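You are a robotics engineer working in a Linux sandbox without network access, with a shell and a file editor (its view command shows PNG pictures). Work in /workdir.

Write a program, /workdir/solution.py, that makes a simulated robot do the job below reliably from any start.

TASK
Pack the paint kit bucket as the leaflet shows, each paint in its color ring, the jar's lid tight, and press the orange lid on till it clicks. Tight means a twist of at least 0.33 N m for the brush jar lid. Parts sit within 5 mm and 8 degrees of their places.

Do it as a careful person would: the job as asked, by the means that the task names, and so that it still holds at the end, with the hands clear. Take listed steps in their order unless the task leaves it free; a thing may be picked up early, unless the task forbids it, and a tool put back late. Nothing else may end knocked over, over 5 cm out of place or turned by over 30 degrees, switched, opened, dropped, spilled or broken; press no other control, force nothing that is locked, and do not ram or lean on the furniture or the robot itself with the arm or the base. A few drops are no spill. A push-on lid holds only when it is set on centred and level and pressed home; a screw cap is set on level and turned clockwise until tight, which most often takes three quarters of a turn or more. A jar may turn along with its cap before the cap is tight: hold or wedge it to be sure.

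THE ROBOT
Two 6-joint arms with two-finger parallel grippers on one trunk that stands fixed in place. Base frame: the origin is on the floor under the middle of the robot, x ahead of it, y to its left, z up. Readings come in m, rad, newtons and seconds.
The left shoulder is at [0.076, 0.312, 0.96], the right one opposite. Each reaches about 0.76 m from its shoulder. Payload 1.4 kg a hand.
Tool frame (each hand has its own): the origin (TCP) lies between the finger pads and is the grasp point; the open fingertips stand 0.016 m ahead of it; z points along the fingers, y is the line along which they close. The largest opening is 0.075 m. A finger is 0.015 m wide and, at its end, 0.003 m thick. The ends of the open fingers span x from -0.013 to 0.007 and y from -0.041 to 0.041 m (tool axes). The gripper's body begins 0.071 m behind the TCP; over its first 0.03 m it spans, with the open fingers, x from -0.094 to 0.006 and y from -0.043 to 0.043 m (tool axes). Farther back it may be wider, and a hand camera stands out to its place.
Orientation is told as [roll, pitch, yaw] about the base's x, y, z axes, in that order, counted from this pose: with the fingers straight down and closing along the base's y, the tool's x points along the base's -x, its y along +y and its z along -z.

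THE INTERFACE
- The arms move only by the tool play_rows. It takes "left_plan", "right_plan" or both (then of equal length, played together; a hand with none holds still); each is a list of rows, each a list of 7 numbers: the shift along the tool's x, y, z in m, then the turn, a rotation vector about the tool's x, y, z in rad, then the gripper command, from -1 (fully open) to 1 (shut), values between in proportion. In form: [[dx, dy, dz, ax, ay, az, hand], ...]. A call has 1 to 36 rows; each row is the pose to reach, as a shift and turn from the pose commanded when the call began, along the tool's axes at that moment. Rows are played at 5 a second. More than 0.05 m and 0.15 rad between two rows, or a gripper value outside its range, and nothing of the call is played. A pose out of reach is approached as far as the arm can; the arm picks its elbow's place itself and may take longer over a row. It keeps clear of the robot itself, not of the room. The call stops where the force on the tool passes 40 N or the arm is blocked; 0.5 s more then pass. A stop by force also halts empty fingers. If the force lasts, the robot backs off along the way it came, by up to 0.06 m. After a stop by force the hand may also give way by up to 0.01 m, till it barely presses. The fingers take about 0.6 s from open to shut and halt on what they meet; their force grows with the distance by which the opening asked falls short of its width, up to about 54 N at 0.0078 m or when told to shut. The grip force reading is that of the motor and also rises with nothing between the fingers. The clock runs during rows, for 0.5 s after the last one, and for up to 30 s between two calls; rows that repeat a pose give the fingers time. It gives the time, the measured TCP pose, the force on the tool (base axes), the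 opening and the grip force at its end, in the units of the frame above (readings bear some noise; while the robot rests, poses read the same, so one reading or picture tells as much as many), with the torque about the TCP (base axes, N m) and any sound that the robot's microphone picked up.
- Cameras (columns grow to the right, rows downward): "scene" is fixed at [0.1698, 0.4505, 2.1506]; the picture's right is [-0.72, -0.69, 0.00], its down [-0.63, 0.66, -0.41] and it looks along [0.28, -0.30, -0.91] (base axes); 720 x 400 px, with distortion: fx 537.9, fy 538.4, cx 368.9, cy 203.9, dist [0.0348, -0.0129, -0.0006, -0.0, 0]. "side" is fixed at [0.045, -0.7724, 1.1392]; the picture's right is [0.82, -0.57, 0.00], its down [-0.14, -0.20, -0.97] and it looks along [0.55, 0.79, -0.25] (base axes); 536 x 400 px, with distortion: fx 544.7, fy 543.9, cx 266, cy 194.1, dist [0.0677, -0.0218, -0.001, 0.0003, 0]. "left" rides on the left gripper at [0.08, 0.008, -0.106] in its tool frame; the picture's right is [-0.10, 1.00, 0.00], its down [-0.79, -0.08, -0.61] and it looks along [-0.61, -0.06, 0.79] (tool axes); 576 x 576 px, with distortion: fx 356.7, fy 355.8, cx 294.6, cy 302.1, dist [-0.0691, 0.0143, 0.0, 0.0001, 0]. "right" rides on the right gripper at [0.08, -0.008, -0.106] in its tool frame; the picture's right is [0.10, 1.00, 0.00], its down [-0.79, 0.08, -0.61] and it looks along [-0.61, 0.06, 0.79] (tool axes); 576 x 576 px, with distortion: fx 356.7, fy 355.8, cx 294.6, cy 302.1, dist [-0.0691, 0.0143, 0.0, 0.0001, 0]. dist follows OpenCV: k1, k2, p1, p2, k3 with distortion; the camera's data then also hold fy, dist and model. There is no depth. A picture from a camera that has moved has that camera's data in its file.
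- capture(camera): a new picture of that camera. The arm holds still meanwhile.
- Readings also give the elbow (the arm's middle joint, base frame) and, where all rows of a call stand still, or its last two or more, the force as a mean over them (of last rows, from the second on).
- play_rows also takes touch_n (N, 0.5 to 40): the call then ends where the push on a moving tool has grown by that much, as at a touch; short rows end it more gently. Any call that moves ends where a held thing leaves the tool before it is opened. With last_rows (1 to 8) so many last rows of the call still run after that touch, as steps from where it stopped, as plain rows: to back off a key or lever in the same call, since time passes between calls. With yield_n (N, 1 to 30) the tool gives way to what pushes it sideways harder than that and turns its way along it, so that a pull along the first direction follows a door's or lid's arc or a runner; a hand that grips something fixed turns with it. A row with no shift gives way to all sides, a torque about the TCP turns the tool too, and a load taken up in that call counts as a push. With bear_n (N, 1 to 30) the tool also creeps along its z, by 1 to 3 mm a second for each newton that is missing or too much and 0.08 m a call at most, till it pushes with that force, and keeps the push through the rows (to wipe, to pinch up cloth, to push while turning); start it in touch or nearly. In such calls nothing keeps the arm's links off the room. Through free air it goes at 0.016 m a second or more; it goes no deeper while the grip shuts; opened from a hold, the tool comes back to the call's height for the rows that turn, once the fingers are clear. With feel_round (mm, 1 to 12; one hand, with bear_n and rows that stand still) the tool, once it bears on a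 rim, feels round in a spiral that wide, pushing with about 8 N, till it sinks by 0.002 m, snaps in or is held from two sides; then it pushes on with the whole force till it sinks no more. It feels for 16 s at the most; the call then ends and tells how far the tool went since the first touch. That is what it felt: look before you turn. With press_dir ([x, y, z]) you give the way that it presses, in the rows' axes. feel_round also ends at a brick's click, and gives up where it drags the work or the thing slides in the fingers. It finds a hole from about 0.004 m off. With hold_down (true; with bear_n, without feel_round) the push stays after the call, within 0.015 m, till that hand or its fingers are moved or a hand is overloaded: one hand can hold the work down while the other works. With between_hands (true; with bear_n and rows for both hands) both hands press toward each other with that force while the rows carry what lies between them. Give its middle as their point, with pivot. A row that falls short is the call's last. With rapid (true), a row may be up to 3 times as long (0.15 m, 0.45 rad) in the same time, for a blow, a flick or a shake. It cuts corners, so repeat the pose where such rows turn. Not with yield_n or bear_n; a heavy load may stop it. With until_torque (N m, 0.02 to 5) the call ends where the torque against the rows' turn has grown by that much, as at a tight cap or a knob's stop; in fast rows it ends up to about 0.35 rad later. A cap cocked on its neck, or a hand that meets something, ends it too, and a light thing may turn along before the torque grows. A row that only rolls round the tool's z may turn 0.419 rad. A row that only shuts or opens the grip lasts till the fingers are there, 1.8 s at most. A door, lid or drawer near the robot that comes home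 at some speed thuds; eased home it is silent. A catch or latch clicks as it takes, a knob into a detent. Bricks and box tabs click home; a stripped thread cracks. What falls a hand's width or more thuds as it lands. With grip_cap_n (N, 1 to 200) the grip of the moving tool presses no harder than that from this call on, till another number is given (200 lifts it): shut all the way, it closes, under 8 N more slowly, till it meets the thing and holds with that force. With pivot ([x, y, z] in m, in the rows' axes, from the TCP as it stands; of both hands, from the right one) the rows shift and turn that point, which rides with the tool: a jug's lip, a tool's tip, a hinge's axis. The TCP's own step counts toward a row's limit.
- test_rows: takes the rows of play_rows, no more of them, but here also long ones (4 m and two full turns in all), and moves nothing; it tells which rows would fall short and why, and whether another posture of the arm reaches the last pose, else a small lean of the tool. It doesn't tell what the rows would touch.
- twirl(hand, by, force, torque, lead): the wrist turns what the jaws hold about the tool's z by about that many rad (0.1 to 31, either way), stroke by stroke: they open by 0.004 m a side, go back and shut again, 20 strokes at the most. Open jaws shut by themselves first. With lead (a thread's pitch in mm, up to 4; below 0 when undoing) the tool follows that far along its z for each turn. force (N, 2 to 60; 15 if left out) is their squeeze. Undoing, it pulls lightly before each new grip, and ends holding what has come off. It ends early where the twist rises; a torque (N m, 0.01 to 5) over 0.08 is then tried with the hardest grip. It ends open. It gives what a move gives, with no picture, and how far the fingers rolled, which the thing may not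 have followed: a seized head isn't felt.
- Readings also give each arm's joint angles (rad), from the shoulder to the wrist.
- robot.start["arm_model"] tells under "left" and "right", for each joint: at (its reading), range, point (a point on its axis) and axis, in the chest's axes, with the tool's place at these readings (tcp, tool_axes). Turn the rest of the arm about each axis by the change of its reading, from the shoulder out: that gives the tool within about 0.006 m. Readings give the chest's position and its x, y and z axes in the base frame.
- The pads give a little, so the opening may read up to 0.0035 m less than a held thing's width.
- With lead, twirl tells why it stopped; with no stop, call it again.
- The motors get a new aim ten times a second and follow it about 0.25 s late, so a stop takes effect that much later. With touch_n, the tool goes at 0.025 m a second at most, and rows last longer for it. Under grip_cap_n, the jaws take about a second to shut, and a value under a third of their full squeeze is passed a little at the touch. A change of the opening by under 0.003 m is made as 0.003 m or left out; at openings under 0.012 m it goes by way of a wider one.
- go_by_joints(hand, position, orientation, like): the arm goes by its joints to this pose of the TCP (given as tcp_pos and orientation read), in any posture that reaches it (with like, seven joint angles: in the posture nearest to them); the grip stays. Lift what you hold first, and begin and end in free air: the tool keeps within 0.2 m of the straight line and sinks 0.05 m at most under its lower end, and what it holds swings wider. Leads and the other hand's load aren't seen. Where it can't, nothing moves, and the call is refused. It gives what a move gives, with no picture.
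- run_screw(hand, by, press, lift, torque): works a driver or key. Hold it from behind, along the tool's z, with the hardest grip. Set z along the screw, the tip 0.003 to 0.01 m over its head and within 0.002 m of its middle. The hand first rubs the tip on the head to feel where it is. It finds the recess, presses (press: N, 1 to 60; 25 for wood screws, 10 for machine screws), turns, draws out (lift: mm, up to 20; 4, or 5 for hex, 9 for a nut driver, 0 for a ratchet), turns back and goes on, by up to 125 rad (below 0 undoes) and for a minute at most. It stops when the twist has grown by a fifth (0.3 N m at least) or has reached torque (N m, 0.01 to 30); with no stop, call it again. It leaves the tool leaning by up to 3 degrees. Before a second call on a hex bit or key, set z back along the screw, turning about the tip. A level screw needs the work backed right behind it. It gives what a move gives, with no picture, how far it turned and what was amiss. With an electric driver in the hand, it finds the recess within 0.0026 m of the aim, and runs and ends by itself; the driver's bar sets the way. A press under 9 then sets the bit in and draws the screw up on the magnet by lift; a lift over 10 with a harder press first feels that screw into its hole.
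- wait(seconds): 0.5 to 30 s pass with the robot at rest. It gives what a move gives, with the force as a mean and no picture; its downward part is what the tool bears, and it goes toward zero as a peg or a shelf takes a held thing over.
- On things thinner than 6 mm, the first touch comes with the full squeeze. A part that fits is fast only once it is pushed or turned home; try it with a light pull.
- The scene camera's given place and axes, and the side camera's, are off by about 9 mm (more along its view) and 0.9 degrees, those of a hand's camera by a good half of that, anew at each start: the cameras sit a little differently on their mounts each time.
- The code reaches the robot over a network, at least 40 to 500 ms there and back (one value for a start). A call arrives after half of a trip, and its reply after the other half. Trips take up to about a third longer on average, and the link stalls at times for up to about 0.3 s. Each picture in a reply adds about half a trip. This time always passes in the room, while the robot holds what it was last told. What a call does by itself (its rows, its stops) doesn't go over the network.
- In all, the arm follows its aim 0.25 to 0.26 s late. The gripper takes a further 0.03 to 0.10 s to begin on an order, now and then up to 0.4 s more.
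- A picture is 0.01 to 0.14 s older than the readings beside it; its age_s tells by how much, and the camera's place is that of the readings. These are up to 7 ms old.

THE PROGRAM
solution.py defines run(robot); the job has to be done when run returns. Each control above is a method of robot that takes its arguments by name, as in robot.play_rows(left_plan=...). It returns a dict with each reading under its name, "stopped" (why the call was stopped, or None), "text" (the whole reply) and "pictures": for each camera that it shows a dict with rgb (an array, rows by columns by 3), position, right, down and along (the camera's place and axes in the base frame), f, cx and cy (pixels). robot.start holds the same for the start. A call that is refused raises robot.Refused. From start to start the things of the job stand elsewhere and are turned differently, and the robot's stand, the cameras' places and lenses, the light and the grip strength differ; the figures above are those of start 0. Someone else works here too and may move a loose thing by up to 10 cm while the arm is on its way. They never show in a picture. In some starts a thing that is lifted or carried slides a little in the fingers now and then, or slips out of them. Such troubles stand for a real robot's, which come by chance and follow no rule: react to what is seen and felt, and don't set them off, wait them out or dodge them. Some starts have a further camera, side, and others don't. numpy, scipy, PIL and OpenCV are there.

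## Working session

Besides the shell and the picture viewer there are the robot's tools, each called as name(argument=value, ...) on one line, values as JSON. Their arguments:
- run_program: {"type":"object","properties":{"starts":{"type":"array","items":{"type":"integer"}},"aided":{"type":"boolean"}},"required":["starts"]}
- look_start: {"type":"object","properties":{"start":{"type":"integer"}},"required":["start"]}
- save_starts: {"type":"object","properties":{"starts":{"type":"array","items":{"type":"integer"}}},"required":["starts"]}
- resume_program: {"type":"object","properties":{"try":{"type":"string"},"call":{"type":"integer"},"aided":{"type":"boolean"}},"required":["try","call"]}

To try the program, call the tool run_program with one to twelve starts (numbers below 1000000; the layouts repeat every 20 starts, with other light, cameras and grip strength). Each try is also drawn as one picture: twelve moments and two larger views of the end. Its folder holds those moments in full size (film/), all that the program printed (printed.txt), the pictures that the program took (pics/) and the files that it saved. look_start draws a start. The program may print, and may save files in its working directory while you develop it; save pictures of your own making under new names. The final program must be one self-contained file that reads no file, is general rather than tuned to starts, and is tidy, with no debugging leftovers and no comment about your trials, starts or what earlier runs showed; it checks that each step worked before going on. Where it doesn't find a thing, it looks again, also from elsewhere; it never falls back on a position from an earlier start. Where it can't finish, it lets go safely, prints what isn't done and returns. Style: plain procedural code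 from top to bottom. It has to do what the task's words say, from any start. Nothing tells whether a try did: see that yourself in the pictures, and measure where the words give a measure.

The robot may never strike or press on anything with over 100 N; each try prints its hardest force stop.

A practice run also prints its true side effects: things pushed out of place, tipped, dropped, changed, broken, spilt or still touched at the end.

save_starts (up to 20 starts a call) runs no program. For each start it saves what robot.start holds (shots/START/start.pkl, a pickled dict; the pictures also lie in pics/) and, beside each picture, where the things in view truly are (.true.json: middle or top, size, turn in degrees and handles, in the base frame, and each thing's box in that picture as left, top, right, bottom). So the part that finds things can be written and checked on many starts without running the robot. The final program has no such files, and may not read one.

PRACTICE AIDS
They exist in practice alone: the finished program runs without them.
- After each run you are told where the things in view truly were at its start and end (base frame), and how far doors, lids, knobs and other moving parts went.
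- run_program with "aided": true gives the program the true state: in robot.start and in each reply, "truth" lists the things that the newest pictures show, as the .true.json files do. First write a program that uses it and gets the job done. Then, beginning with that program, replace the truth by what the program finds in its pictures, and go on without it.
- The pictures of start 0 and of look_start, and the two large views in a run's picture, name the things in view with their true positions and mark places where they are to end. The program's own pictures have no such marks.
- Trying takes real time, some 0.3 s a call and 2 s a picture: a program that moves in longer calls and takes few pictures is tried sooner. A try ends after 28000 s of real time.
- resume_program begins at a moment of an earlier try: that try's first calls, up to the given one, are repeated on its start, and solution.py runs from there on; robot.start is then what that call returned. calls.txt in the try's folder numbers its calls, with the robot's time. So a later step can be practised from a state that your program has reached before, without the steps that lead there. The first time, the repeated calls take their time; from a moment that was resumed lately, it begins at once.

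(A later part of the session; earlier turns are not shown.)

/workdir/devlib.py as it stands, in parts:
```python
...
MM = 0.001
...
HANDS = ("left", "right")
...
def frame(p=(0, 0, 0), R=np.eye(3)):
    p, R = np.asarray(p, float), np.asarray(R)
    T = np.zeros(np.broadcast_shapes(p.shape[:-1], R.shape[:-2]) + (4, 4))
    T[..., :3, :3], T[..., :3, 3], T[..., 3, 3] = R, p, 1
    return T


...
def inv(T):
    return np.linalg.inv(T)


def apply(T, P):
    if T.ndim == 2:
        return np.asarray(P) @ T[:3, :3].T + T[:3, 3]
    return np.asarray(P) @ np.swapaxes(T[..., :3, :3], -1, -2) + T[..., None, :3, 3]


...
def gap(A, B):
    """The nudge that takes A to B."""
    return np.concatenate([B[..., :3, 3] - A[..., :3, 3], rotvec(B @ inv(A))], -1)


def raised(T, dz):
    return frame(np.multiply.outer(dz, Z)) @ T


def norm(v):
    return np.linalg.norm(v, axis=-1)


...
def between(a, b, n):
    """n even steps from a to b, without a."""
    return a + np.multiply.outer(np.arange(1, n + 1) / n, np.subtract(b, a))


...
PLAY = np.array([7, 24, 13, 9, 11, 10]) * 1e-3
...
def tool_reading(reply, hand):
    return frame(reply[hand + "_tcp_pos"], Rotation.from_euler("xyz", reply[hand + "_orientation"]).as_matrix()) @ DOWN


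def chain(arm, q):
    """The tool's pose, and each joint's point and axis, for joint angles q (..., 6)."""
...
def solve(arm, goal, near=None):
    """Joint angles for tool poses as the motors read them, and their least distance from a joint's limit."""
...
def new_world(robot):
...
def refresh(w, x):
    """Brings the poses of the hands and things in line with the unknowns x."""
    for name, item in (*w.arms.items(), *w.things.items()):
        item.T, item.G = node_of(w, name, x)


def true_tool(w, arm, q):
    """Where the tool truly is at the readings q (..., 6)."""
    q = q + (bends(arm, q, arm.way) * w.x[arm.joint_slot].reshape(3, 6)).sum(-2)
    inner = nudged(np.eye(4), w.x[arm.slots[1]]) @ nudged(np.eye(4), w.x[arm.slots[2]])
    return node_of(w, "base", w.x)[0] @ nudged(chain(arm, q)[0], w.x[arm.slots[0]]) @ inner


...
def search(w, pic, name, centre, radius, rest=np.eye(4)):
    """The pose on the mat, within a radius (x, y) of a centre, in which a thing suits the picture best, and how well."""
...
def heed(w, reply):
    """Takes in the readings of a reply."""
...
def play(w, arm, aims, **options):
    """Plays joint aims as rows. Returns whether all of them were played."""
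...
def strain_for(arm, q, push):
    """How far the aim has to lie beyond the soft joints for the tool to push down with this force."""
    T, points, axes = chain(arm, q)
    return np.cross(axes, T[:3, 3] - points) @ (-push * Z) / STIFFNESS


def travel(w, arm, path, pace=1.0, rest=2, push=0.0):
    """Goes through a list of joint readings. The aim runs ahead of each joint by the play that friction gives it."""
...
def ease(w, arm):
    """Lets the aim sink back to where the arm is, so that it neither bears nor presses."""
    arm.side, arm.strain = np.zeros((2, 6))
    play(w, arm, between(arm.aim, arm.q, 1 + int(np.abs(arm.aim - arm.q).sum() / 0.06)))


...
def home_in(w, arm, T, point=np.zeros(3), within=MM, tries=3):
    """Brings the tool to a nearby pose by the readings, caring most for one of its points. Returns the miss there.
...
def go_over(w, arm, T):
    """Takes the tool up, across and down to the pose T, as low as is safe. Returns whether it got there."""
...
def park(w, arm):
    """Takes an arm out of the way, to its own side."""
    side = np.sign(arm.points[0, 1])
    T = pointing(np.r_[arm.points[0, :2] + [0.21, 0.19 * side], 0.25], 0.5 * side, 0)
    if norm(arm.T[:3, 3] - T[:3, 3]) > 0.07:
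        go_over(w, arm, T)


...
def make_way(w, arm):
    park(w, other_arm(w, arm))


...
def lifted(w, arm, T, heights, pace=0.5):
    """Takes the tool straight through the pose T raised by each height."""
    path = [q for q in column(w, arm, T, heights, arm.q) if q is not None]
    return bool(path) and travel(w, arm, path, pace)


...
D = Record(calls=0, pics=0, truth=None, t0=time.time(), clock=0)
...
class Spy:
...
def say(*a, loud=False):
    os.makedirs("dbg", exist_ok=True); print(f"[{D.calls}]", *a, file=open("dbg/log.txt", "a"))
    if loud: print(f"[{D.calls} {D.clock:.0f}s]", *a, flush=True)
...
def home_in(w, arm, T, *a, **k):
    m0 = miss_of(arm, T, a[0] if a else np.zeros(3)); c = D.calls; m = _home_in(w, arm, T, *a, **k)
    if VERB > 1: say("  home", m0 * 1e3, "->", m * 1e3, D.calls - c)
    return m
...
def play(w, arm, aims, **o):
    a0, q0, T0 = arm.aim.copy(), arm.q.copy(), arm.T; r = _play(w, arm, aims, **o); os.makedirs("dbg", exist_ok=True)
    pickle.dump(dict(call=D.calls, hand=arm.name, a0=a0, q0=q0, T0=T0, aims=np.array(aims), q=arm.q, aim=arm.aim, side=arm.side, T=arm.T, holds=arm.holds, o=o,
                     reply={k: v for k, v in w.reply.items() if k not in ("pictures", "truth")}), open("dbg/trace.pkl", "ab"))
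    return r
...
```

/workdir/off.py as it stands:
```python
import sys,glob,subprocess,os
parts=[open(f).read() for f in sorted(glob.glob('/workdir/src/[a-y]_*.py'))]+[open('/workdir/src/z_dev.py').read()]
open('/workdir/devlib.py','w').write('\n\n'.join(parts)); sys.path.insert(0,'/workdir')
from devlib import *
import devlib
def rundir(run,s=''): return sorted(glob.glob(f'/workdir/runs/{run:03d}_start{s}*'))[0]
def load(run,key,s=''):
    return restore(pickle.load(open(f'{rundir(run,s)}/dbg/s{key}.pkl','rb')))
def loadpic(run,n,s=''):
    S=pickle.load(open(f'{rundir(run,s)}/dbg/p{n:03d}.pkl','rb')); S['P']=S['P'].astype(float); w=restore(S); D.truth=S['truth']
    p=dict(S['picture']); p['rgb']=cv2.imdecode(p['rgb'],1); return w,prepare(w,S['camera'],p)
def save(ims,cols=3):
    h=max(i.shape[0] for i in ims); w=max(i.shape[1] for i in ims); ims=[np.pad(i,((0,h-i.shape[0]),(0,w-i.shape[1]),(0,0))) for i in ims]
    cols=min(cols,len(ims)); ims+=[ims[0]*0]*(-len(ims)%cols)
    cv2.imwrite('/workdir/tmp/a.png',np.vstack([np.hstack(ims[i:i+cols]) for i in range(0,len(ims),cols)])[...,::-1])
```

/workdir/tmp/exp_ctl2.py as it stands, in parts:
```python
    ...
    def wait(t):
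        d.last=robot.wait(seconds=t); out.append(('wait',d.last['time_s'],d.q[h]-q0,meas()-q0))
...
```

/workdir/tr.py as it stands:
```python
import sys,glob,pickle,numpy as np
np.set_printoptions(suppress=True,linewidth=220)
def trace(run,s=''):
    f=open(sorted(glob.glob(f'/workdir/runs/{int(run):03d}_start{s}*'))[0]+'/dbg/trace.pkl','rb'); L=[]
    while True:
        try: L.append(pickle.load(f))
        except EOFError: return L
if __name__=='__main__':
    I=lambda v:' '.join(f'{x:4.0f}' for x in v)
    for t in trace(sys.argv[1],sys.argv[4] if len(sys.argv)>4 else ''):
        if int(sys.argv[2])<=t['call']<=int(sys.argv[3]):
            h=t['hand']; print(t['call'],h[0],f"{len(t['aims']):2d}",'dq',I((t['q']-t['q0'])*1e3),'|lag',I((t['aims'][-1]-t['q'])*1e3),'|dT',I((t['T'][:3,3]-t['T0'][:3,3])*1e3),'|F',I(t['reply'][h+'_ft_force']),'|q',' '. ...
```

```bash
cd /workdir && cat build.py r; cat > tmp/q1.py <<'E'
from off import *
from tr import trace
import re
rows=[]
for s in (11,13,14,15,16,17,18,19):
    T={t['call']:t for t in trace(40,s)}; name=None; last=0
    for l in open(rundir(40,s)+'/dbg/log.txt'):
        m=re.search(r'\] set (.*) w [\d.]+ on (\w+)',l)
        if m: name,par=m.groups()
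        m=re.match(r'\[(\d+)\] +look',l)
        if m and last>=0: lk=int(m.group(1))
        m=re.match(r'\[(\d+)\] +lower (\w+) from \[(.*)\] to \[(.*)\]',l)
        if m and par!='None':
            c=int(m.group(1)); t=T.get(c) or T.get(c-1)
            rows.append((name,s,m.group(2),t['hand'],t['q0']))
import collections
G=collections.defaultdict(list)
for n,s,ok,h,q in rows: G[n].append((s,ok,h,q))
np.set_printoptions(precision=2)
for n,v in G.items():
    print(n,len(v),'fails',sum(x[1]=='False' for x in v))
    seen=set()
    for s,ok,h,q in v:
        k=(h,tuple((q/0.3).round()))
        if k not in seen and len(seen)<3: seen.add(k); print('    ',s,h,q)
E
./r tmp/q1.py
```

```text
import sys,glob
parts=[open(f).read().rstrip('\n') for f in sorted(glob.glob('/workdir/src/[a-y]_*.py'))]
open('/workdir/lib.py','w').write('\n\n\n'.join(parts)+'\n')
if len(sys.argv)>1 and sys.argv[1]=='final': open('/workdir/solution.py','w').write('\n\n\n'.join(parts)+'\n')
elif len(sys.argv)>1:
    parts.append(open('/workdir/src/z_dev.py').read())
    for a in sys.argv[1:]:
        if a.endswith('.py'): parts.append(open(a).read())
        elif '=' in a: parts.append(a)
    open('/workdir/solution.py','w').write('\n\n\n'.join(parts)+'\n')
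#!/bin/bash
cd /workdir; python - < "$1" "${@:2}"
caddy 8 fails 0
     11 right [ 0.48  0.7   1.37  0.73  1.07 -1.01]
     13 right [ 0.47  0.73  1.35  0.83  1.12 -1.09]
     14 right [ 0.55  0.81  1.16  1.02  1.36 -0.99]
jar 17 fails 1
     11 left [ 0.73  1.    0.88  0.97  1.09 -1.06]
     11 right [ 0.59  0.94  1.    1.29  1.61 -0.4 ]
     13 left [0.68 1.14 0.72 1.18 1.24 1.72]
cap 21 fails 13
     11 right [ 0.59  0.78  1.23  1.09  1.55 -0.71]
     11 right [ 0.58  0.78  1.29  1.    1.54 -0.72]
     13 right [ 0.59  0.95  1.02  1.34  1.68 -0.74]
varnish 11 fails 3
     11 left [ 0.71  1.06  0.76  0.77  1.36 -0.34]
     13 left [ 0.7   0.96  0.95  0.6   1.21 -0.54]
     14 left [ 0.7   0.93  1.02  0.53  1.31 -0.29]
yellow 8 fails 0
     11 left [0.57 0.98 0.97 1.15 1.21 1.56]
     13 left [0.68 0.98 0.92 1.18 1.42 1.69]
     17 left [ 0.73  0.92  1.    1.06  1.24 -1.07]
orange 8 fails 0
     11 left [0.61 0.91 1.   1.19 1.57 1.34]
     13 left [0.66 0.9  1.04 1.15 1.59 1.4 ]
     19 left [0.66 0.84 1.15 1.15 1.58 1.68]
red 10 fails 2
     11 left [ 0.73  1.    0.89  1.33  1.7  -0.88]
     13 left [ 0.76  0.97  0.93  1.29  1.69 -0.83]
     14 left [ 0.64  0.91  0.92  1.28  1.54 -0.17]
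purple 30 fails 22
     11 left [ 0.68  1.19  0.42  1.12  1.5  -0.16]
     11 left [ 0.68  1.14  0.53  1.05  1.5  -0.16]
     11 left [ 0.68  1.05  0.71  0.98  1.5  -0.16]
blue 9 fails 1
     11 left [ 0.59  1.08  0.68  1.09  1.34 -0.74]
     13 left [ 0.76  1.08  0.75  1.22  1.75 -1.89]
     14 left [ 0.74  1.13  0.58  1.36  1.71 -1.91]
green 8 fails 1
     11 left [ 0.67  1.01  0.88  1.19  1.74 -1.74]
     13 left [ 0.67  1.05  0.71  1.34  1.69 -1.71]
     15 left [ 0.67  1.03  0.84  1.27  1.71 -1.65]
tray 36 fails 29
     11 right [0.67 0.57 1.34 0.79 1.87 0.65]
     11 right [0.67 0.59 1.39 0.72 1.88 0.65]
     13 right [0.67 0.5  1.5  0.64 1.95 0.53]
brush 1 7 fails 0
     11 right [ 0.49  0.93  0.89  1.04  1.21 -1.  ]
     13 right [ 0.46  0.99  0.8   1.18  1.22 -1.1 ]
     14 right [ 0.47  0.92  0.92  1.09  1.23 -1.  ]
brush 2 7 fails 0
     11 right [ 0.71  0.84  1.05  1.17  1.53 -0.82]
     14 right [ 0.66  0.72  1.28  1.06  1.48 -0.85]
     15 left [ 0.74  0.87  0.99  1.09  1.35 -0.79]
dauber 1 7 fails 0
     11 right [0.73 0.92 0.85 1.01 1.8  0.73]
     13 right [0.71 0.91 0.87 1.06 1.82 0.63]
     14 left [ 0.6   0.98  0.73  1.28  1.52 -0.21]
dauber 2 16 fails 2
     11 left [0.83 0.93 0.87 0.83 1.82 0.45]
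     11 left [ 0.6   0.82  0.9   1.08  1.13 -0.96]
     11 left [ 0.6   0.79  1.02  0.96  1.11 -0.96]
```

```bash
cd /workdir && cat > tmp/x_desc.py <<'E'
def run(robot):
    w = new_world(Spy(robot)); rng = np.random.default_rng(3); out = []
    for hand, arm in w.arms.items(): park(w, arm)
    for name, hand, q, foot in (("tray", "right", [0.67, 0.5, 1.5, 0.64, 1.95, 0.53], 0.024), ("cap", "right", [0.59, 0.78, 1.23, 1.09, 1.55, -0.71], 0.013),
                          ("purple", "left", [0.68, 1.14, 0.53, 1.05, 1.5, -0.16], 0.074), ("blue", "left", [0.76, 1.08, 0.75, 1.22, 1.75, -1.89], 0.074)):
        arm = w.arms[hand]; make_way(w, arm); T0 = raised(true_tool(w, arm, np.array(q)), 0.035 if foot > 0.05 else 0.02)
        if name == "purple": T0 = frame([-0.012, 0.01, 0]) @ T0
        point = apply(inv(T0), T0[:3, 3] - foot * Z)
        go_over(w, arm, raised(T0, 0.03)); lifted(w, arm, T0, [0.015, 0])
        for i in range(16):
            T = frame(np.r_[rng.uniform(-2, 2, 2), 0] * MM) @ T0
            c = D.calls; m = home_in(w, arm, T, point, 0.96 * MM); c = D.calls - c
            p0, q0, lag0 = apply(arm.T, point), arm.q.copy(), arm.aim - arm.q
            tool, points, axes = chain(arm, arm.q); v = np.cross(axes[1], apply(tool, point) - points[1])
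            if i % 2 == 0: lifted(w, arm, arm.T, [-0.011], 0.06); v = Z
            else: travel(w, arm, [arm.q + np.eye(6)[1] * -0.011 / v[2]], 0.06)
            d = apply(arm.T, point) - p0; dev = d - v / v[2] * d[2]
            out.append((name, i % 2, m, d, dev))
            say(name, "shoulder" if i % 2 else "straight", "home", m[:3] * 1e3, c, "d", d * 1e3, "dev", dev[:2] * 1e3, "dq", (arm.q - q0) * 1e3, "lag", lag0 * 1e3, (arm.aim - arm.q) * 1e3)
            ease(w, arm); lifted(w, arm, arm.T, [-d[2]])
        lifted(w, arm, arm.T, [0.03, 0.06])
    for name in ("tray", "cap", "purple", "blue"):
        for k in (0, 1):
            R = [o for o in out if o[:2] == (name, k)]
            say(name, k, "home rms %.2f" % np.sqrt(np.mean([norm(o[2][:2]) ** 2 for o in R]) * 1e6), "dev rms %.2f" % np.sqrt(np.mean([norm(o[4]) ** 2 for o in R]) * 1e6), "dz", np.array([o[3][2] for o in R]) * 1e3, loud=True)
E
python build.py dev tmp/x_desc.py
```

```text
(no output)
```

run_program(starts=[13], aided=true)

```text
start 13: the program ran to its end; ended at 794 s after 372 calls; force stops 0; side effects: none; picture: runs/041_start13/film.png
truly, at the start (base frame, m): paint caddy middle [0.505, -0.29, 0.791], turned -90.0 degrees; travel paint middle [0.455, 0.253, 0.79], turned -16.0 degrees; travel paint middle [0.525, 0.385, 0.79], turned 95.0 degrees; travel paint middle [0.455, 0.385, 0.79], turned -90.0 degrees; travel paint middle [0.525, 0.253, 0.79], turned 169.0 degrees; travel paint middle [0.455, 0.187, 0.79], turned 21.0 degrees; travel paint middle [0.455, 0.319, 0.79], turned -53.0 degrees; varnish bottle middle [0.525, 0.319, 0.79], turned -10.0 degrees; brush jar middle [0.525, 0.187, 0.787], turned -90.0 degrees; brush tray middle [0.68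, -0.295, 0.766], turned -90.0 degrees; short foam brush middle [0.445, -0.01, 0.757], turned -90.0 degrees; sponge dauber middle [0.45, -0.14, 0.764], turned -90.0 degrees; short foam brush middle [0.5, -0.01, 0.757], turned -90.0 degrees; sponge dauber middle [0.515, -0.14, 0.764], turned -90.0 degrees; brush jar lid middle [0.455, 0.13, 0.757], turned -90.0 degrees; paint kit lid middle [0.665, 0.285, 0.768], turned -90.0 degrees
truly, at the end (base frame, m): paint caddy middle [0.505, -0.29, 0.791], turned -90.0 degrees; travel paint middle [0.455, 0.253, 0.79], turned -16.0 degrees; travel paint middle [0.525, 0.385, 0.79], turned 95.0 degrees; travel paint middle [0.455, 0.385, 0.79], turned -90.0 degrees; travel paint middle [0.525, 0.253, 0.79], turned 169.0 degrees; travel paint middle [0.455, 0.187, 0.79], turned 21.0 degrees; travel paint middle [0.455, 0.319, 0.79], turned -53.0 degrees; varnish bottle middle [0.525, 0.319, 0.79], turned -10.0 degrees; brush jar middle [0.525, 0.187, 0.787], turned -90.0 degrees; brush tray middle [0.68, -0.295, 0.766], turned -90.0 degrees; short foam brush middle [0.445, -0.01, 0.757], turned -90.0 degrees; sponge dauber middle [0.45, -0.14, 0.764], turned -90.0 degrees; short foam brush middle [0.5, -0.01, 0.757], turned -90.0 degrees; sponge dauber middle [0.515, -0.14, 0.764], turned -90.0 degrees; brush jar lid middle [0.455, 0.13, 0.757], turned -90.0 degrees; paint kit lid middle [0.665, 0.285, 0.768], turned -90.0 degrees
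[372 794s] tray 0 home rms 0.61 dev rms 0.65 dz [ -9.7 -16.3 -10.6 -13.2 -12.5 -13.9 -15.1 -14.5]
[372 794s] tray 1 home rms 0.63 dev rms 0.57 dz [-14.3 -13.  -14.7 -13.1 -15.9 -13.5 -14.2 -14.1]
[372 794s] cap 0 home rms 0.73 dev rms 0.96 dz [ -9.6 -13.9 -15.  -13.  -12.4 -11.8 -12.7 -13. ]
[372 794s] cap 1 home rms 0.92 dev rms 0.72 dz [-12.9 -12.7 -12.6 -13.1  -5.3 -13.4 -13.1 -12.9]
[372 794s] purple 0 home rms 3.61 dev rms 2.97 dz [-14.    4.  -15.6 -14.8 -14.6   1.8 -15.   -6.2]
[372 794s] purple 1 home rms 2.39 dev rms 1.07 dz [-16.5 -16.7 -18.2 -17.8 -13.6 -16.8 -15.4 -25.2]
[372 794s] blue 0 home rms 4.15 dev rms 2.86 dz [ -5.1 -12.  -12.7 -10.5 -16.7 -12.9   8.9 -13.1]
[372 794s] blue 1 home rms 2.19 dev rms 1.80 dz [ -5.4 -19.6 -10.1 -14.3 -12.2 -13.1 -10.   -9.8]
```

```bash
cd /workdir && ./lg 41 | grep -E "straight|shoulder" | sed 's/\.[0-9]\b//g; s/\. / /g' | cut -c1-170 | sed -n '1,8p;33,64p'
```

```text
[5] tray straight home [0 0 0] 1 d [0 1 -9] dev [0 1 ] dq [1 6 30 -39 1 2 ] lag [8 19 11 -13 14 -8 ] [6 19 16 -15 12 -10 ]
[11] tray shoulder home [0 0 1] 3 d [-1 -1 -14] dev [0 -0] dq [-1 27 9 -10 -2 0] lag [-6 -21 12 -13 -10 12] [-4 23 3 -3 -7 12]
[17] tray straight home [-0 0 -3] 3 d [-0 0 -16] dev [-0 0] dq [0 12 47 -55 -3 1] lag [-5 -21 22 -21 -9 14 ] [-5 20 10 -7 -6 12]
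[22] tray shoulder home [0 0 -0] 2 d [-0 -0 -13 ] dev [0 -0 ] dq [-3 25 7 -11 -5 -2] lag [-10 -22 16 -19 -14 6] [-7 23 8 -7 -9 9]
[26] tray straight home [-0 -0 -1] 1 d [0 -0 -10] dev [0 -0] dq [-1 8 30 -36 -0 8] lag [-8 -21 6 -6 -10 14] [-6 23 11 -10 -9 6 ]
[32] tray shoulder home [-0 -0 2] 3 d [-1 -1 -14] dev [-0 -0] dq [-2 33 -0 5 -2 7] lag [-7 -19 9 -5 -10 13] [-5 19 9 -10 -8 6]
[38] tray straight home [0 -0 1] 3 d [0 0 -13] dev [0 0] dq [-1 16 26 -35 -4 -2] lag [-6 -19 12 -13 -9 7] [-5 18 20 -18 -4 9]
[42] tray shoulder home [0 0 -3] 1 d [-1 -1 -13] dev [-0 -0] dq [-1 24 8 -7 -3 -0] lag [-7 -26 18 -19 -10 8] [-5 20 10 -11 -7 8]
[181] purple straight home [0 0 3 ] 3 d [0 -0 -14 ] dev [0 -0] dq [-0 -16 85 -71 -0 0 ] lag [-6 -34 40 -31 -13 8] [-5 -33 27 -17 -13 8]
[187] purple shoulder home [1 -1 6] 3 d [-3 2 -16] dev [-0 -0] dq [-0 25 12 -8 -1 1] lag [-6 -41 57 -36 -15 3] [-6 2 45 -27 -14 2]
[193] purple straight home [4 -4 21] 3 d [4 -3 4 ] dev [4 -3] dq [-2 -23 32 -36 -5 4] lag [-6 -8 23 -19 -15 9] [-4 -44 56 -37 -9 4]
[199] purple shoulder home [-1 0 -3] 3 d [-3 0 -16] dev [-0 -1] dq [-1 26 11 -11 -9 1] lag [-7 -41 62 -36 -18 5] [-5 -0 51 -25 -9 4]
[205] purple straight home [-1 3 -10] 3 d [-1 2 -15] dev [-1 2] dq [-2 -28 113 -78 -2 0] lag [-9 -42 62 -37 -17 5 ] [-7 -33 28 -20 -15 4]
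[211] purple shoulder home [-2 3 1 ] 3 d [-4 3 -18] dev [-1 0] dq [0 21 25 -13 -0 1] lag [-7 -30 41 -27 -14 4] [-7 16 16 -14 -14 2]
[217] purple straight home [0 -0 -3 ] 3 d [0 0 -14] dev [0 0 ] dq [-0 -6 68 -58 0 -0] lag [-5 9 48 -36 -12 7] [-5 -46 50 -34 -12 7]
[223] purple shoulder home [-2 1 -5] 3 d [-4 1 -17] dev [-0 -0] dq [0 18 31 -21 -3 4] lag [-5 -35 62 -38 -15 8] [-6 14 30 -17 -11 3]
[229] purple straight home [-1 0 -0 ] 3 d [-0 0 -14] dev [-0 0] dq [0 -15 83 -66 0 0 ] lag [-7 13 40 -27 -14 6] [-7 -33 27 -17 -14 6]
[235] purple shoulder home [2 0 2] 3 d [-2 1 -13] dev [-0 -0] dq [-0 19 14 -10 0 6] lag [-7 -37 34 -23 -14 10 ] [-7 11 20 -13 -14 3]
[241] purple straight home [4 -2 13] 3 d [4 -3 1] dev [4 -3] dq [-0 -23 40 -42 0 0] lag [-6 -16 42 -34 -13 7] [-6 -54 72 -48 -13 7 ]
[247] purple shoulder home [1 -0 2] 3 d [-3 2 -16] dev [0 -0] dq [-1 21 21 -16 -2 1] lag [-8 -35 50 -34 -15 7] [-7 12 28 -18 -12 5]
[253] purple straight home [-1 0 0] 3 d [-1 1 -15 ] dev [-1 1] dq [0 -2 61 -50 -0 0] lag [-7 -36 46 -27 -18 7] [-7 -42 45 -28 -18 7 ]
[259] purple shoulder home [0 0 -5] 3 d [-4 2 -15] dev [-1 0] dq [-0 9 41 -23 -1 4] lag [-6 -45 70 -46 -12 6] [-6 14 28 -22 -11 2 ]
[265] purple straight home [-3 1 -5] 3 d [0 -0 -6] dev [0 -0] dq [-2 -34 89 -61 -3 3] lag [-8 -24 85 -49 -17 8 ] [-7 -63 88 -56 -13 4]
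[271] purple shoulder home [-1 1 -7] 3 d [-4 2 -25] dev [-0 -1] dq [-1 31 32 -26 -5 2] lag [-7 -34 75 -48 -16 7 ] [-6 1 42 -22 -10 4]
[280] blue straight home [2 -0 3] 3 d [2 -2 -5] dev [2 -2] dq [-1 -12 42 -42 -3 -6] lag [-9 17 -9 -14 -17 -12] [-7 -31 17 -28 -14 -5]
[286] blue shoulder home [1 -0 5] 3 d [-0 -0 -5] dev [1 -1] dq [-0 16 -12 4 -1 1] lag [-7 39 -46 6 -16 -6] [-7 44 -33 1 -15 -8 ]
[291] blue straight home [-0 -0 -1] 2 d [0 -0 -12 ] dev [0 -0] dq [0 -2 51 -47 -0 0] lag [-9 -14 -15 -7 -20 -7] [-9 -25 2 -16 -19 -7]
[297] blue shoulder home [-0 0 -5] 3 d [-3 3 -19] dev [0 -0] dq [-0 29 18 -14 -1 -1 ] lag [-8 -10 -4 -18 -15 -7] [-7 29 -22 -4 -13 -6]
[303] blue straight home [0 1 -2] 3 d [-0 0 -12] dev [-0 0] dq [0 1 47 -43 0 0] lag [5 -26 18 -26 5 9 ] [4 -33 24 -31 4 8]
[309] blue shoulder home [-0 -0 0] 3 d [-2 0 -10] dev [0 -1] dq [-0 19 -0 -4 -5 0] lag [-6 16 0 -14 -20 -7] [-6 18 1 -10 -14 -8]
[315] blue straight home [2 -1 -1] 3 d [0 -1 -10] dev [0 -1] dq [-1 -0 42 -42 -3 -0] lag [-9 29 -10 -17 -21 -7] [-8 -30 15 -30 -17 -7]
[321] blue shoulder home [-2 2 -13] 3 d [-0 0 -14] dev [2 -1] dq [-3 27 0 -9 -7 -5] lag [-11 -22 -2 -14 -23 -11] [-8 18 -3 -5 -15 -6]
[327] blue straight home [-6 6 -22] 3 d [-0 0 -16] dev [-0 0] dq [0 -12 90 -71 0 1] lag [8 -19 11 -25 11 14] [7 -26 2 -16 11 12]
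[333] blue shoulder home [1 -2 1] 3 d [-0 0 -12] dev [2 -1] dq [-0 9 29 -29 -0 -3] lag [-7 17 11 -26 -17 -9] [-6 29 -18 3 -17 -6]
[339] blue straight home [1 -2 7] 3 d [-0 0 -12] dev [-0 0] dq [0 0 49 -46 -0 1] lag [6 -22 7 -20 -1 12] [5 -24 4 -19 -0 11]
[345] blue shoulder home [-1 2 -10] 3 d [-2 2 -13] dev [0 0 ] dq [-0 5 41 -26 -1 -3] lag [-9 -35 33 -37 -18 -13] [-8 27 -7 -11 -16 -9]
[351] blue straight home [3 -3 18] 3 d [4 -5 8] dev [4 -5] dq [-1 -43 48 -45 -8 -6] lag [-9 -8 -17 -4 -22 -10] [-7 -21 -5 -11 -14 -3]
[357] blue shoulder home [-1 -0 -1 ] 3 d [-2 2 -10 ] dev [-0 0] dq [-0 6 25 -13 0 -0] lag [-7 -0 6 -18 -17 -7] [-7 14 -18 -4 -18 -6]
[363] blue straight home [2 -1 0] 3 d [0 -0 -13] dev [0 -0] dq [0 -21 91 -73 2 1 ] lag [6 23 9 -28 7 10] [5 -21 -4 -15 5 9]
[369] blue shoulder home [-1 2 -1] 3 d [-3 2 -9] dev [-1 0] dq [-0 15 8 -0 -4 0 ] lag [-9 -16 -5 -8 -18 -7 ] [-8 37 -14 -7 -14 -7]
```

```bash
cd /workdir && python tr.py 41 315 352 | cut -c1-150
```

```text
315 l  9 dq   -1   -1   42  -42   -3   -0 |lag   -9  -30   16  -30  -18   -7 |dT    1   -1  -11 |F    3   -5    0 |q 0.76 1.09 0.62 1.34 1.75 -1.90
316 l  2 dq    3   -2   13   -1    2    2 |lag   -3    2  -13    1   -2   -2 |dT   -2    2   -3 |F   -2    3   -1 |q 0.76 1.09 0.64 1.34 1.75 -1.90
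317 l  4 dq   -1   12  -76   61   -1   -1 |lag   -2   26  -17    3   -1   -1 |dT    1   -1   13 |F   -4    5   -2 |q 0.76 1.10 0.56 1.40 1.75 -1.90
318 l  8 dq   -2    9    8  -18    7    0 |lag  -11   17   10  -24  -16  -11 |dT    1   -1   -6 |F    1   -1    2 |q 0.76 1.11 0.57 1.38 1.75 -1.90
319 l  9 dq   -2   16    2  -12    1    5 |lag  -11    1   -8  -11  -21  -16 |dT    1    0   -8 |F    2   -4    0 |q 0.76 1.13 0.57 1.37 1.75 -1.89
320 l 11 dq   -0  -35  -34   24   -2   -9 |lag  -12  -23   -3  -15  -23  -12 |dT    3   -3   26 |F    3   -5    0 |q 0.76 1.09 0.54 1.40 1.75 -1.90
321 l  9 dq   -4   28    1  -10   -8   -6 |lag   -8   18   -3   -5  -16   -6 |dT    1    0  -14 |F   -4    2   -0 |q 0.75 1.12 0.54 1.39 1.74 -1.90
322 l  1 dq   -0    3  -15   11   -0   -0 |lag    0   -3   15  -11    0    0 |dT    1   -1    2 |F   -1    2   -0 |q 0.75 1.12 0.52 1.40 1.74 -1.91
323 l  5 dq    6 -110  181 -106   13    3 |lag    3  -25    8  -19    5    9 |dT   -3    4    9 |F    5   -4   -0 |q 0.76 1.02 0.70 1.29 1.76 -1.90
324 l  9 dq    3  110 -149  101   -5   11 |lag    6   -3   30  -35    7   13 |dT   -2   -1  -18 |F    2   -1    1 |q 0.76 1.12 0.55 1.39 1.75 -1.89
325 l  9 dq    2   -1   17   -3    0    8 |lag    8   -3  -15  -18    9   10 |dT   -3    1   -4 |F   -2    2   -2 |q 0.77 1.12 0.57 1.39 1.75 -1.88
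326 l 10 dq    1  -55  -22   -7   -1   -8 |lag    8  -19   11  -25   12   14 |dT    6   -7   34 |F    4   -3    1 |q 0.77 1.07 0.55 1.38 1.75 -1.89
327 l  8 dq    0  -13   90  -71    0    2 |lag    8  -26    3  -16   12   12 |dT   -0   -0  -17 |F    6   -5    1 |q 0.77 1.06 0.64 1.31 1.75 -1.89
328 l  2 dq   -1    2    4    2   -2   -1 |lag    1   -2   -4   -2    2    1 |dT   -1    1   -2 |F    4   -3    1 |q 0.77 1.06 0.64 1.31 1.75 -1.89
329 l  5 dq   -0   31 -132  102    0   -2 |lag    1   21   -9   -0    2    3 |dT   -0    0   18 |F   -3    4   -1 |q 0.77 1.09 0.51 1.42 1.75 -1.89
330 l  8 dq   -0   25   78  -37    5    2 |lag  -10   20  -22   -9  -16   -8 |dT   -6    6  -33 |F   -4    3   -1 |q 0.77 1.11 0.59 1.38 1.76 -1.89
331 l 11 dq   -7   -9  -60   15   -7   -5 |lag   -7  -20   -0  -14  -15   -5 |dT    8   -5   20 |F    4   -5    1 |q 0.76 1.10 0.53 1.39 1.75 -1.89
332 l  8 dq    3   17   11    6    4    9 |lag   -7   17   11  -26  -18  -10 |dT   -3    3  -11 |F   -1    0    0 |q 0.76 1.12 0.54 1.40 1.75 -1.89
333 l  8 dq   -1    9   30  -29   -0   -4 |lag   -6   29  -19    3  -17   -6 |dT    0   -0  -12 |F   -0    1    1 |q 0.76 1.13 0.57 1.37 1.75 -1.89
334 l  2 dq    0   -2   -1    1    0   -0 |lag   -0    2    1   -1   -0    0 |dT    0   -0    1 |F    2   -1    0 |q 0.76 1.13 0.57 1.37 1.75 -1.89
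335 l  5 dq    6 -101  170 -103   11    3 |lag    3  -25    6  -16    7    8 |dT   -2    3    8 |F    5   -4    0 |q 0.77 1.03 0.74 1.27 1.76 -1.89
336 l  9 dq   -8   -6  -23   20   -9  -13 |lag    7  -19    6  -17    5   11 |dT    2   -1    9 |F    5   -4    0 |q 0.76 1.02 0.71 1.29 1.76 -1.90
337 l  7 dq    4    2  -15   12    2    2 |lag    7  -20   32  -37    2   11 |dT   -0   -2    3 |F    3   -3    0 |q 0.76 1.02 0.70 1.30 1.76 -1.90
338 l  7 dq    0    2   48  -34   -0   -2 |lag    7  -22    7  -21   -2   13 |dT   -2    2  -13 |F    5   -3    1 |q 0.76 1.03 0.75 1.27 1.76 -1.90
339 l  8 dq    1    1   49  -46   -1    2 |lag    6  -24    4  -19   -1   11 |dT   -1    0  -13 |F    4   -4    1 |q 0.76 1.03 0.80 1.22 1.76 -1.90
340 l  2 dq   -0    1    4   -2   -0   -2 |lag    0   -1   -4    2    0    2 |dT   -0    0   -1 |F   -0    0   -2 |q 0.76 1.03 0.80 1.22 1.76 -1.90
341 l  4 dq   -1   -1  -54   65   -1   -1 |lag    1   25  -16   -2    1    3 |dT   -1    1   13 |F   -4    4   -1 |q 0.76 1.03 0.75 1.28 1.75 -1.90
342 l 10 dq   -2   74 -169   97    6    8 |lag   -9   19   18  -29  -21  -11 |dT    5   -4    7 |F   -0    1    1 |q 0.76 1.10 0.58 1.38 1.76 -1.89
343 l  9 dq   -4    8   24  -21  -14   -7 |lag   -8   11   -9  -10  -19   -7 |dT   -0   -0  -11 |F    2   -2    1 |q 0.76 1.11 0.60 1.36 1.75 -1.90
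344 l 11 dq    2  -14  -58   40    1   10 |lag   -9  -36   33  -38  -18  -13 |dT    3   -2   22 |F    4   -6    1 |q 0.76 1.09 0.55 1.40 1.75 -1.89
345 l  9 dq   -1    6   41  -27   -1   -4 |lag   -9   28   -8  -11  -17   -9 |dT   -1    1  -13 |F   -3    2    0 |q 0.76 1.10 0.59 1.37 1.75 -1.89
346 l  2 dq    0   -1   -0    5    1   -1 |lag   -0    1    0   -5   -1    1 |dT   -0    0    0 |F   -4    2   -1 |q 0.76 1.10 0.59 1.38 1.75 -1.89
347 l  4 dq   -0   38 -124   74   -1    1 |lag   -0   16    2   10   -0    0 |dT    2   -2   13 |F   -5    4   -1 |q 0.76 1.14 0.46 1.45 1.75 -1.89
348 l  7 dq   -1    7   98  -35    1   -2 |lag  -10    9  -26   -6  -12  -10 |dT   -8    8  -30 |F   -2    1   -1 |q 0.76 1.14 0.56 1.42 1.75 -1.90
349 l 12 dq   -3  -58   -5  -30   12   -3 |lag  -10  -21  -12  -13  -23  -10 |dT   10   -6   31 |F    2   -3    0 |q 0.76 1.09 0.56 1.39 1.76 -1.90
350 l  8 dq   -0   51   20  -16  -12   -0 |lag   -9   -8  -18   -5  -23  -10 |dT   -4    1  -32 |F    4   -5    0 |q 0.75 1.14 0.58 1.37 1.75 -1.90
351 l  9 dq   -1  -43   49  -45   -8   -6 |lag   -8  -21   -6  -12  -14   -4 |dT    3   -3    9 |F    5   -5   -0 |q 0.75 1.09 0.62 1.33 1.74 -1.90
352 l  2 dq    2   -1   -3    6    1    2 |lag   -2    1    3   -6   -1   -2 |dT    0    0    1 |F   -2    2   -1 |q 0.76 1.09 0.62 1.33 1.74 -1.90
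```

```bash
cd /workdir && cat > tmp/q2.py <<'E'
from off import *
from tr import trace
np.set_printoptions(precision=1)
S=(11,13,14,15,16,17,18,19)
TR={s:trace(40,s) for s in S}
def evaluate(gain,play=PLAY,thr=0.006,sel=lambda t:True):
    err=[[] for _ in range(6)]
    for s in S:
        c={h:np.zeros(6) for h in HANDS}
        for t in TR[s]:
            h=t['hand']; A=np.r_[[t['a0']],t['aims']]; lag=t['aims'][-1]-t['q']; side=t['side']
            if not side.any() or t['reply']['stopped']: continue
            moved=np.abs(A-A[-1]).max(0)>thr
            if not moved.any(): continue
            e=lag-side*play-c[h]
            if abs(t['reply'][h+'_ft_force'][2])>3.5: continue
            small=np.abs(t['q']-t['q0']).max()<0.2 and len(t['aims'])>=6
            for j in range(6):
                if moved[j] and side[j]:
                    if small and sel(t): err[j].append(e[j])
                    c[h][j]+=(gain if small else max(gain,0.7))*e[j]
    return np.array([np.sqrt(np.mean(np.square(e))) for e in err])*1e3,[len(e) for e in err]
for sel,n in ((lambda t:t['q'][2]>0.85,'bent'),(lambda t:t['q'][2]<=0.85,'stretched')):
    for g in (1,0.7,0.5,0.3,0.15): print(n,g,*evaluate(g,sel=sel))
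for k in (0.6,0.8,1.0,1.2): print(k,evaluate(0.3,PLAY*k)[0])
# half-band and centre by start and arm
for s in S[:4]:
  for h in HANDS:
    P=[[[],[]] for _ in range(6)]
    for t in TR[s]:
        if t['hand']!=h or not t['side'].any() or len(t['aims'])<6 or t['q'][2]<0.85 or abs(t['reply'][h+'_ft_force'][2])>3.5: continue
        A=np.r_[[t['a0']],t['aims']]; moved=np.abs(A-A[-1]).max(0)>0.006
        for j in range(6):
            if moved[j] and t['side'][j]: P[j][int(t['side'][j]>0)].append((t['aims'][-1]-t['q'])[j])
    M=np.array([[np.median(x) for x in p] for p in P])*1e3
    print(s,h,'half',(M[:,1]-M[:,0])/2,'centre',M.mean(1))
E
./r tmp/q2.py
```

```text
bent 1 [2.7 8.1 9.1 9.5 4.2 4.8] [1121, 780, 1459, 1448, 1138, 1152]
bent 0.7 [2.3 7.4 8.4 9.1 4.  4.5] [1121, 780, 1459, 1448, 1138, 1152]
bent 0.5 [2.3 7.3 8.2 9.1 4.2 4.6] [1121, 780, 1459, 1448, 1138, 1152]
bent 0.3 [2.4 7.4 8.4 9.4 4.5 4.9] [1121, 780, 1459, 1448, 1138, 1152]
bent 0.15 [2.7 7.6 8.8 9.9 5.1 5.4] [1121, 780, 1459, 1448, 1138, 1152]
stretched 1 [ 3.  17.9 20.5 13.7  4.2  4.7] [525, 260, 656, 656, 525, 530]
stretched 0.7 [ 2.6 15.5 18.1 12.4  4.   3.9] [525, 260, 656, 656, 525, 530]
stretched 0.5 [ 2.6 15.7 17.8 12.3  4.1  3.8] [525, 260, 656, 656, 525, 530]
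stretched 0.3 [ 2.8 16.6 18.1 12.4  4.3  3.9] [525, 260, 656, 656, 525, 530]
stretched 0.15 [ 3.1 17.9 19.2 13.   4.6  4.1] [525, 260, 656, 656, 525, 530]
0.6 [ 2.7 13.2 13.6 12.   5.9  5.8]
0.8 [ 2.5 10.6 12.8 11.1  4.9  5. ]
1.0 [ 2.6 10.5 12.3 10.4  4.4  4.6]
1.2 [ 3.  12.8 12.1  9.9  4.6  4.8]
11 left half [ 5.8 21.  13.8 16.1 13.4 10.7] centre [ 0.3 -3.1 -2.5 -0.8 -1.1 -0.1]
11 right half [ 6.4 22.7 14.5 11.9 14.  13.5] centre [ 0.  -1.8 -2.6 -1.2 -4.7  1.6]
13 left half [ 7.1 19.7 18.8 18.9 14.9 11.3] centre [  4.    4.8 -10.    9.7   4.7  -3.5]
13 right half [ 7.2 20.3 16.  15.3 11.  11.7] centre [ 2.5  1.3 -5.   0.6  1.8  1.9]
14 left half [ 6.7 22.8 15.7 13.6 10.   9.6] centre [-0.3 -3.9  3.3 -5.5  1.3  2.9]
14 right half [ 5.2 23.8 17.1 12.8 11.5 10.1] centre [ 0.5 -5.2 -0.9  0.1 -0.4  1.3]
15 left half [ 5.4 21.2 14.8 12.9 12.  10.9] centre [ 1.1 -1.9 -3.7  0.9 -1.1  1. ]
15 right half [ 4.4 27.  16.  19.2 11.  11. ] centre [ 3.2 -8.   4.8 -3.7 12.5  1.1]
```

```bash
cd /workdir && cat > tmp/x_desc.py <<'E'
V = Record(keep=np.ones(6), measured=False)
def travel(w, arm, path, pace=1.0, rest=2, push=0.0):
    corners, q, moved = [arm.aim], arm.q, 0
    if V.measured: arm.side = np.where(np.arange(6) == 1, np.clip((arm.aim - arm.q - arm.strain) / PLAY, -1, 1), arm.side)
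    for target in path:
        step = np.where(np.abs(target - q) > 7e-4, target - q, 0)
        side, strain = np.where(step != 0, np.sign(step), arm.side * V.keep), strain_for(arm, target, push)
        corners.append(corners[-1] + (side - arm.side) * PLAY)
        corners.append(corners[-1] + step + strain - arm.strain)
        q, arm.side, arm.strain, moved = q + step, side, strain, moved + np.abs(step)
    line = np.concatenate([[corners[0]], *[between(a, b, 8) for a, b in zip(corners, corners[1:])]])
    T = chain(arm, line)[0]
    strides = gap(T[:-1], T[1:])
    effort = np.maximum(norm(strides[:, :3]) / 0.04, norm(strides[:, 3:]) / 0.12)
    slack = np.arange(len(effort)) // 8 % 2 == 0
    clock = np.r_[0, np.cumsum(effort / np.where(slack, 1, pace) + 1e-9)]
    ticks = np.r_[between(0, clock[-1] - min(0.35, 0.3 * clock[-1]), int(np.ceil(clock[-1]))), [clock[-1]] * rest, clock[-1]]
    aims = np.clip(np.stack([np.interp(ticks, clock, column) for column in line.T], 1), *(arm.limits + [-0.08, -0.02]).T)
    whole = all(play(w, arm, aims[k:k + 36]) for k in range(0, len(aims), 36))
    if whole:
        arm.way = np.where(moved > 0.02, arm.side, arm.way)
        refresh(w, w.x)
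    return whole
def run(robot):
    w = new_world(Spy(robot)); rng = np.random.default_rng(3); out = []
    for hand, arm in w.arms.items():
        arm.limits[2, 0] = 0.3
        T = tool_reading(robot.start, hand)
        r = w.robot.go_by_joints(hand=hand, position=robot.start[hand + "_tcp_pos"], orientation=robot.start[hand + "_orientation"], like=robot.start[hand + "_joint angles"])
        say(r["text"][:300]); heed(w, r); arm.aim = solve(arm, T, arm.q)[0][0]; say("lag", (arm.aim - arm.q) * 1e3)
        park(w, arm)
    for name, hand, q, foot in (("tray", "right", [0.67, 0.5, 1.5, 0.64, 1.95, 0.53], 0.024), ("cap", "right", [0.59, 0.78, 1.23, 1.09, 1.55, -0.71], 0.013),
                          ("purple", "left", [0.68, 1.14, 0.53, 1.05, 1.5, -0.16], 0.074), ("blue", "left", [0.76, 1.08, 0.75, 1.22, 1.75, -1.89], 0.074)):
        arm = w.arms[hand]; make_way(w, arm); T0 = raised(true_tool(w, arm, np.array(q)), 0.035 if foot > 0.05 else 0.02)
        if foot > 0.05: T0 = frame([-0.014, 0.011, 0]) @ T0
        point = apply(inv(T0), T0[:3, 3] - foot * Z)
        go_over(w, arm, raised(T0, 0.03)); lifted(w, arm, T0, [0.015, 0])
        for v, (measured, keep) in enumerate(((False, np.ones(6)), (True, np.array([1, 0, 1, 1, 1, 1])), (True, np.zeros(6)))):
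          V.measured, V.keep = measured, keep
          for i in range(16 if v < 2 else 8):
            k = i % 2 if v < 2 else 1
            T = frame(np.r_[rng.uniform(-2, 2, 2), 0] * MM) @ T0
            c = D.calls; m = home_in(w, arm, T, point, 0.96 * MM); c = D.calls - c
            p1 = apply(arm.T, point); heed(w, w.robot.wait(seconds=2))
            p0, q0, lag0 = apply(arm.T, point), arm.q.copy(), arm.aim - arm.q
            tool, points, axes = chain(arm, arm.q); u = np.cross(axes[1], apply(tool, point) - points[1])
            if k == 0: lifted(w, arm, arm.T, [-0.009], 0.06); u = Z
            else: travel(w, arm, [arm.q + np.eye(6)[1] * -0.009 / u[2]], 0.06)
            d = apply(arm.T, point) - p0; dev = d - u / u[2] * d[2]
            out.append((name, v, k, m, d, dev, p0 - p1, c))
            say(name, v, "shoulder" if k else "straight", "home", m[:3] * 1e3, c, "d", d * 1e3, "dev", dev[:2] * 1e3, "dq", (arm.q - q0) * 1e3, "lag", lag0 * 1e3, (arm.aim - arm.q) * 1e3)
            ease(w, arm); lifted(w, arm, arm.T, [-d[2]])
        lifted(w, arm, arm.T, [0.03, 0.06])
    rms = lambda L: np.sqrt(np.mean([norm(x) ** 2 for x in L]) * 1e6)
    for name in ("tray", "cap", "purple", "blue"):
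        for v in (0, 1, 2):
            R = [o for o in out if o[:2] == (name, v)]
            say(name, v, "home xy %.2f z %.1f calls %.1f creep %.2f" % (rms([o[3][:2] for o in R]), rms([o[3][2:3] for o in R]), np.mean([o[7] for o in R]), rms([o[6] for o in R])),
                *["| dev %.2f dz %.1f+-%.1f" % (rms([o[5] for o in R if o[2] == k]), np.mean([o[4][2] for o in R if o[2] == k]) * 1e3, np.std([o[4][2] for o in R if o[2] == k]) * 1e3) for k in (0, 1) if k or v < 2], loud=True)
    say("real", time.time() - D.t0, loud=True)
E
python build.py dev tmp/x_desc.py
```

```text
(no output)
```

run_program(starts=[13])

```text
start 13: the program ran to its end; ended at 2287 s after 1050 calls; force stops 0; side effects: none; picture: runs/042_start13/film.png
truly, at the start (base frame, m): paint caddy middle [0.505, -0.29, 0.791], turned -90.0 degrees; travel paint middle [0.455, 0.253, 0.79], turned -16.0 degrees; travel paint middle [0.525, 0.385, 0.79], turned 95.0 degrees; travel paint middle [0.455, 0.385, 0.79], turned -90.0 degrees; travel paint middle [0.525, 0.253, 0.79], turned 169.0 degrees; travel paint middle [0.455, 0.187, 0.79], turned 21.0 degrees; travel paint middle [0.455, 0.319, 0.79], turned -53.0 degrees; varnish bottle middle [0.525, 0.319, 0.79], turned -10.0 degrees; brush jar middle [0.525, 0.187, 0.787], turned -90.0 degrees; brush tray middle [0.68, -0.295, 0.766], turned -90.0 degrees; short foam brush middle [0.445, -0.01, 0.757], turned -90.0 degrees; sponge dauber middle [0.45, -0.14, 0.764], turned -90.0 degrees; short foam brush middle [0.5, -0.01, 0.757], turned -90.0 degrees; sponge dauber middle [0.515, -0.14, 0.764], turned -90.0 degrees; brush jar lid middle [0.455, 0.13, 0.757], turned -90.0 degrees; paint kit lid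 middle [0.665, 0.285, 0.768], turned -90.0 degrees
truly, at the end (base frame, m): paint caddy middle [0.505, -0.29, 0.791], turned -90.0 degrees; travel paint middle [0.455, 0.253, 0.79], turned -16.0 degrees; travel paint middle [0.525, 0.385, 0.79], turned 95.0 degrees; travel paint middle [0.455, 0.385, 0.79], turned -90.0 degrees; travel paint middle [0.525, 0.253, 0.79], turned 169.0 degrees; travel paint middle [0.455, 0.187, 0.79], turned 21.0 degrees; travel paint middle [0.455, 0.319, 0.79], turned -53.0 degrees; varnish bottle middle [0.525, 0.319, 0.79], turned -10.0 degrees; brush jar middle [0.525, 0.187, 0.787], turned -90.0 degrees; brush tray middle [0.68, -0.295, 0.766], turned -90.0 degrees; short foam brush middle [0.445, -0.01, 0.757], turned -90.0 degrees; sponge dauber middle [0.45, -0.14, 0.764], turned -90.0 degrees; short foam brush middle [0.5, -0.01, 0.757], turned -90.0 degrees; sponge dauber middle [0.515, -0.14, 0.764], turned -90.0 degrees; brush jar lid middle [0.455, 0.13, 0.757], turned -90.0 degrees; paint kit lid middle [0.665, 0.285, 0.768], turned -90.0 degrees
[1050 2287s] tray 0 home xy 0.66 z 1.6 calls 2.1 creep 0.46 | dev 0.68 dz -10.5+-1.6 | dev 0.74 dz -11.5+-0.9
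[1050 2287s] tray 1 home xy 0.75 z 1.6 calls 2.2 creep 0.40 | dev 0.73 dz -10.0+-1.1 | dev 0.62 dz -12.7+-2.0
[1050 2287s] tray 2 home xy 0.77 z 0.9 calls 2.1 creep 0.49 | dev 0.30 dz -10.0+-1.7
[1050 2287s] cap 0 home xy 0.83 z 1.5 calls 2.1 creep 0.35 | dev 0.86 dz -9.3+-1.9 | dev 0.93 dz -11.8+-1.9
[1050 2287s] cap 1 home xy 0.69 z 1.1 calls 2.2 creep 0.36 | dev 0.76 dz -10.1+-1.3 | dev 0.61 dz -12.4+-1.6
[1050 2287s] cap 2 home xy 0.54 z 1.7 calls 2.1 creep 0.29 | dev 0.32 dz -9.6+-1.1
[1050 2287s] purple 0 home xy 2.19 z 6.5 calls 2.8 creep 0.46 | dev 0.55 dz -7.9+-3.4 | dev 1.41 dz -13.1+-5.2
[1050 2287s] purple 1 home xy 2.70 z 7.1 calls 2.9 creep 1.58 | dev 2.01 dz -12.4+-3.3 | dev 1.34 dz -16.0+-4.6
[1050 2287s] purple 2 home xy 1.61 z 5.4 calls 3.0 creep 0.49 | dev 1.33 dz -13.0+-2.4
[1050 2287s] blue 0 home xy 1.69 z 3.2 calls 2.8 creep 0.43 | dev 1.33 dz -8.2+-1.6 | dev 0.89 dz -13.4+-4.2
[1050 2287s] blue 1 home xy 1.58 z 4.3 calls 2.6 creep 0.42 | dev 1.60 dz -9.2+-3.0 | dev 1.11 dz -12.0+-3.8
[1050 2287s] blue 2 home xy 1.84 z 4.1 calls 2.8 creep 0.87 | dev 0.55 dz -9.8+-2.3
[1050 2287s] real 1210.67568898201
```

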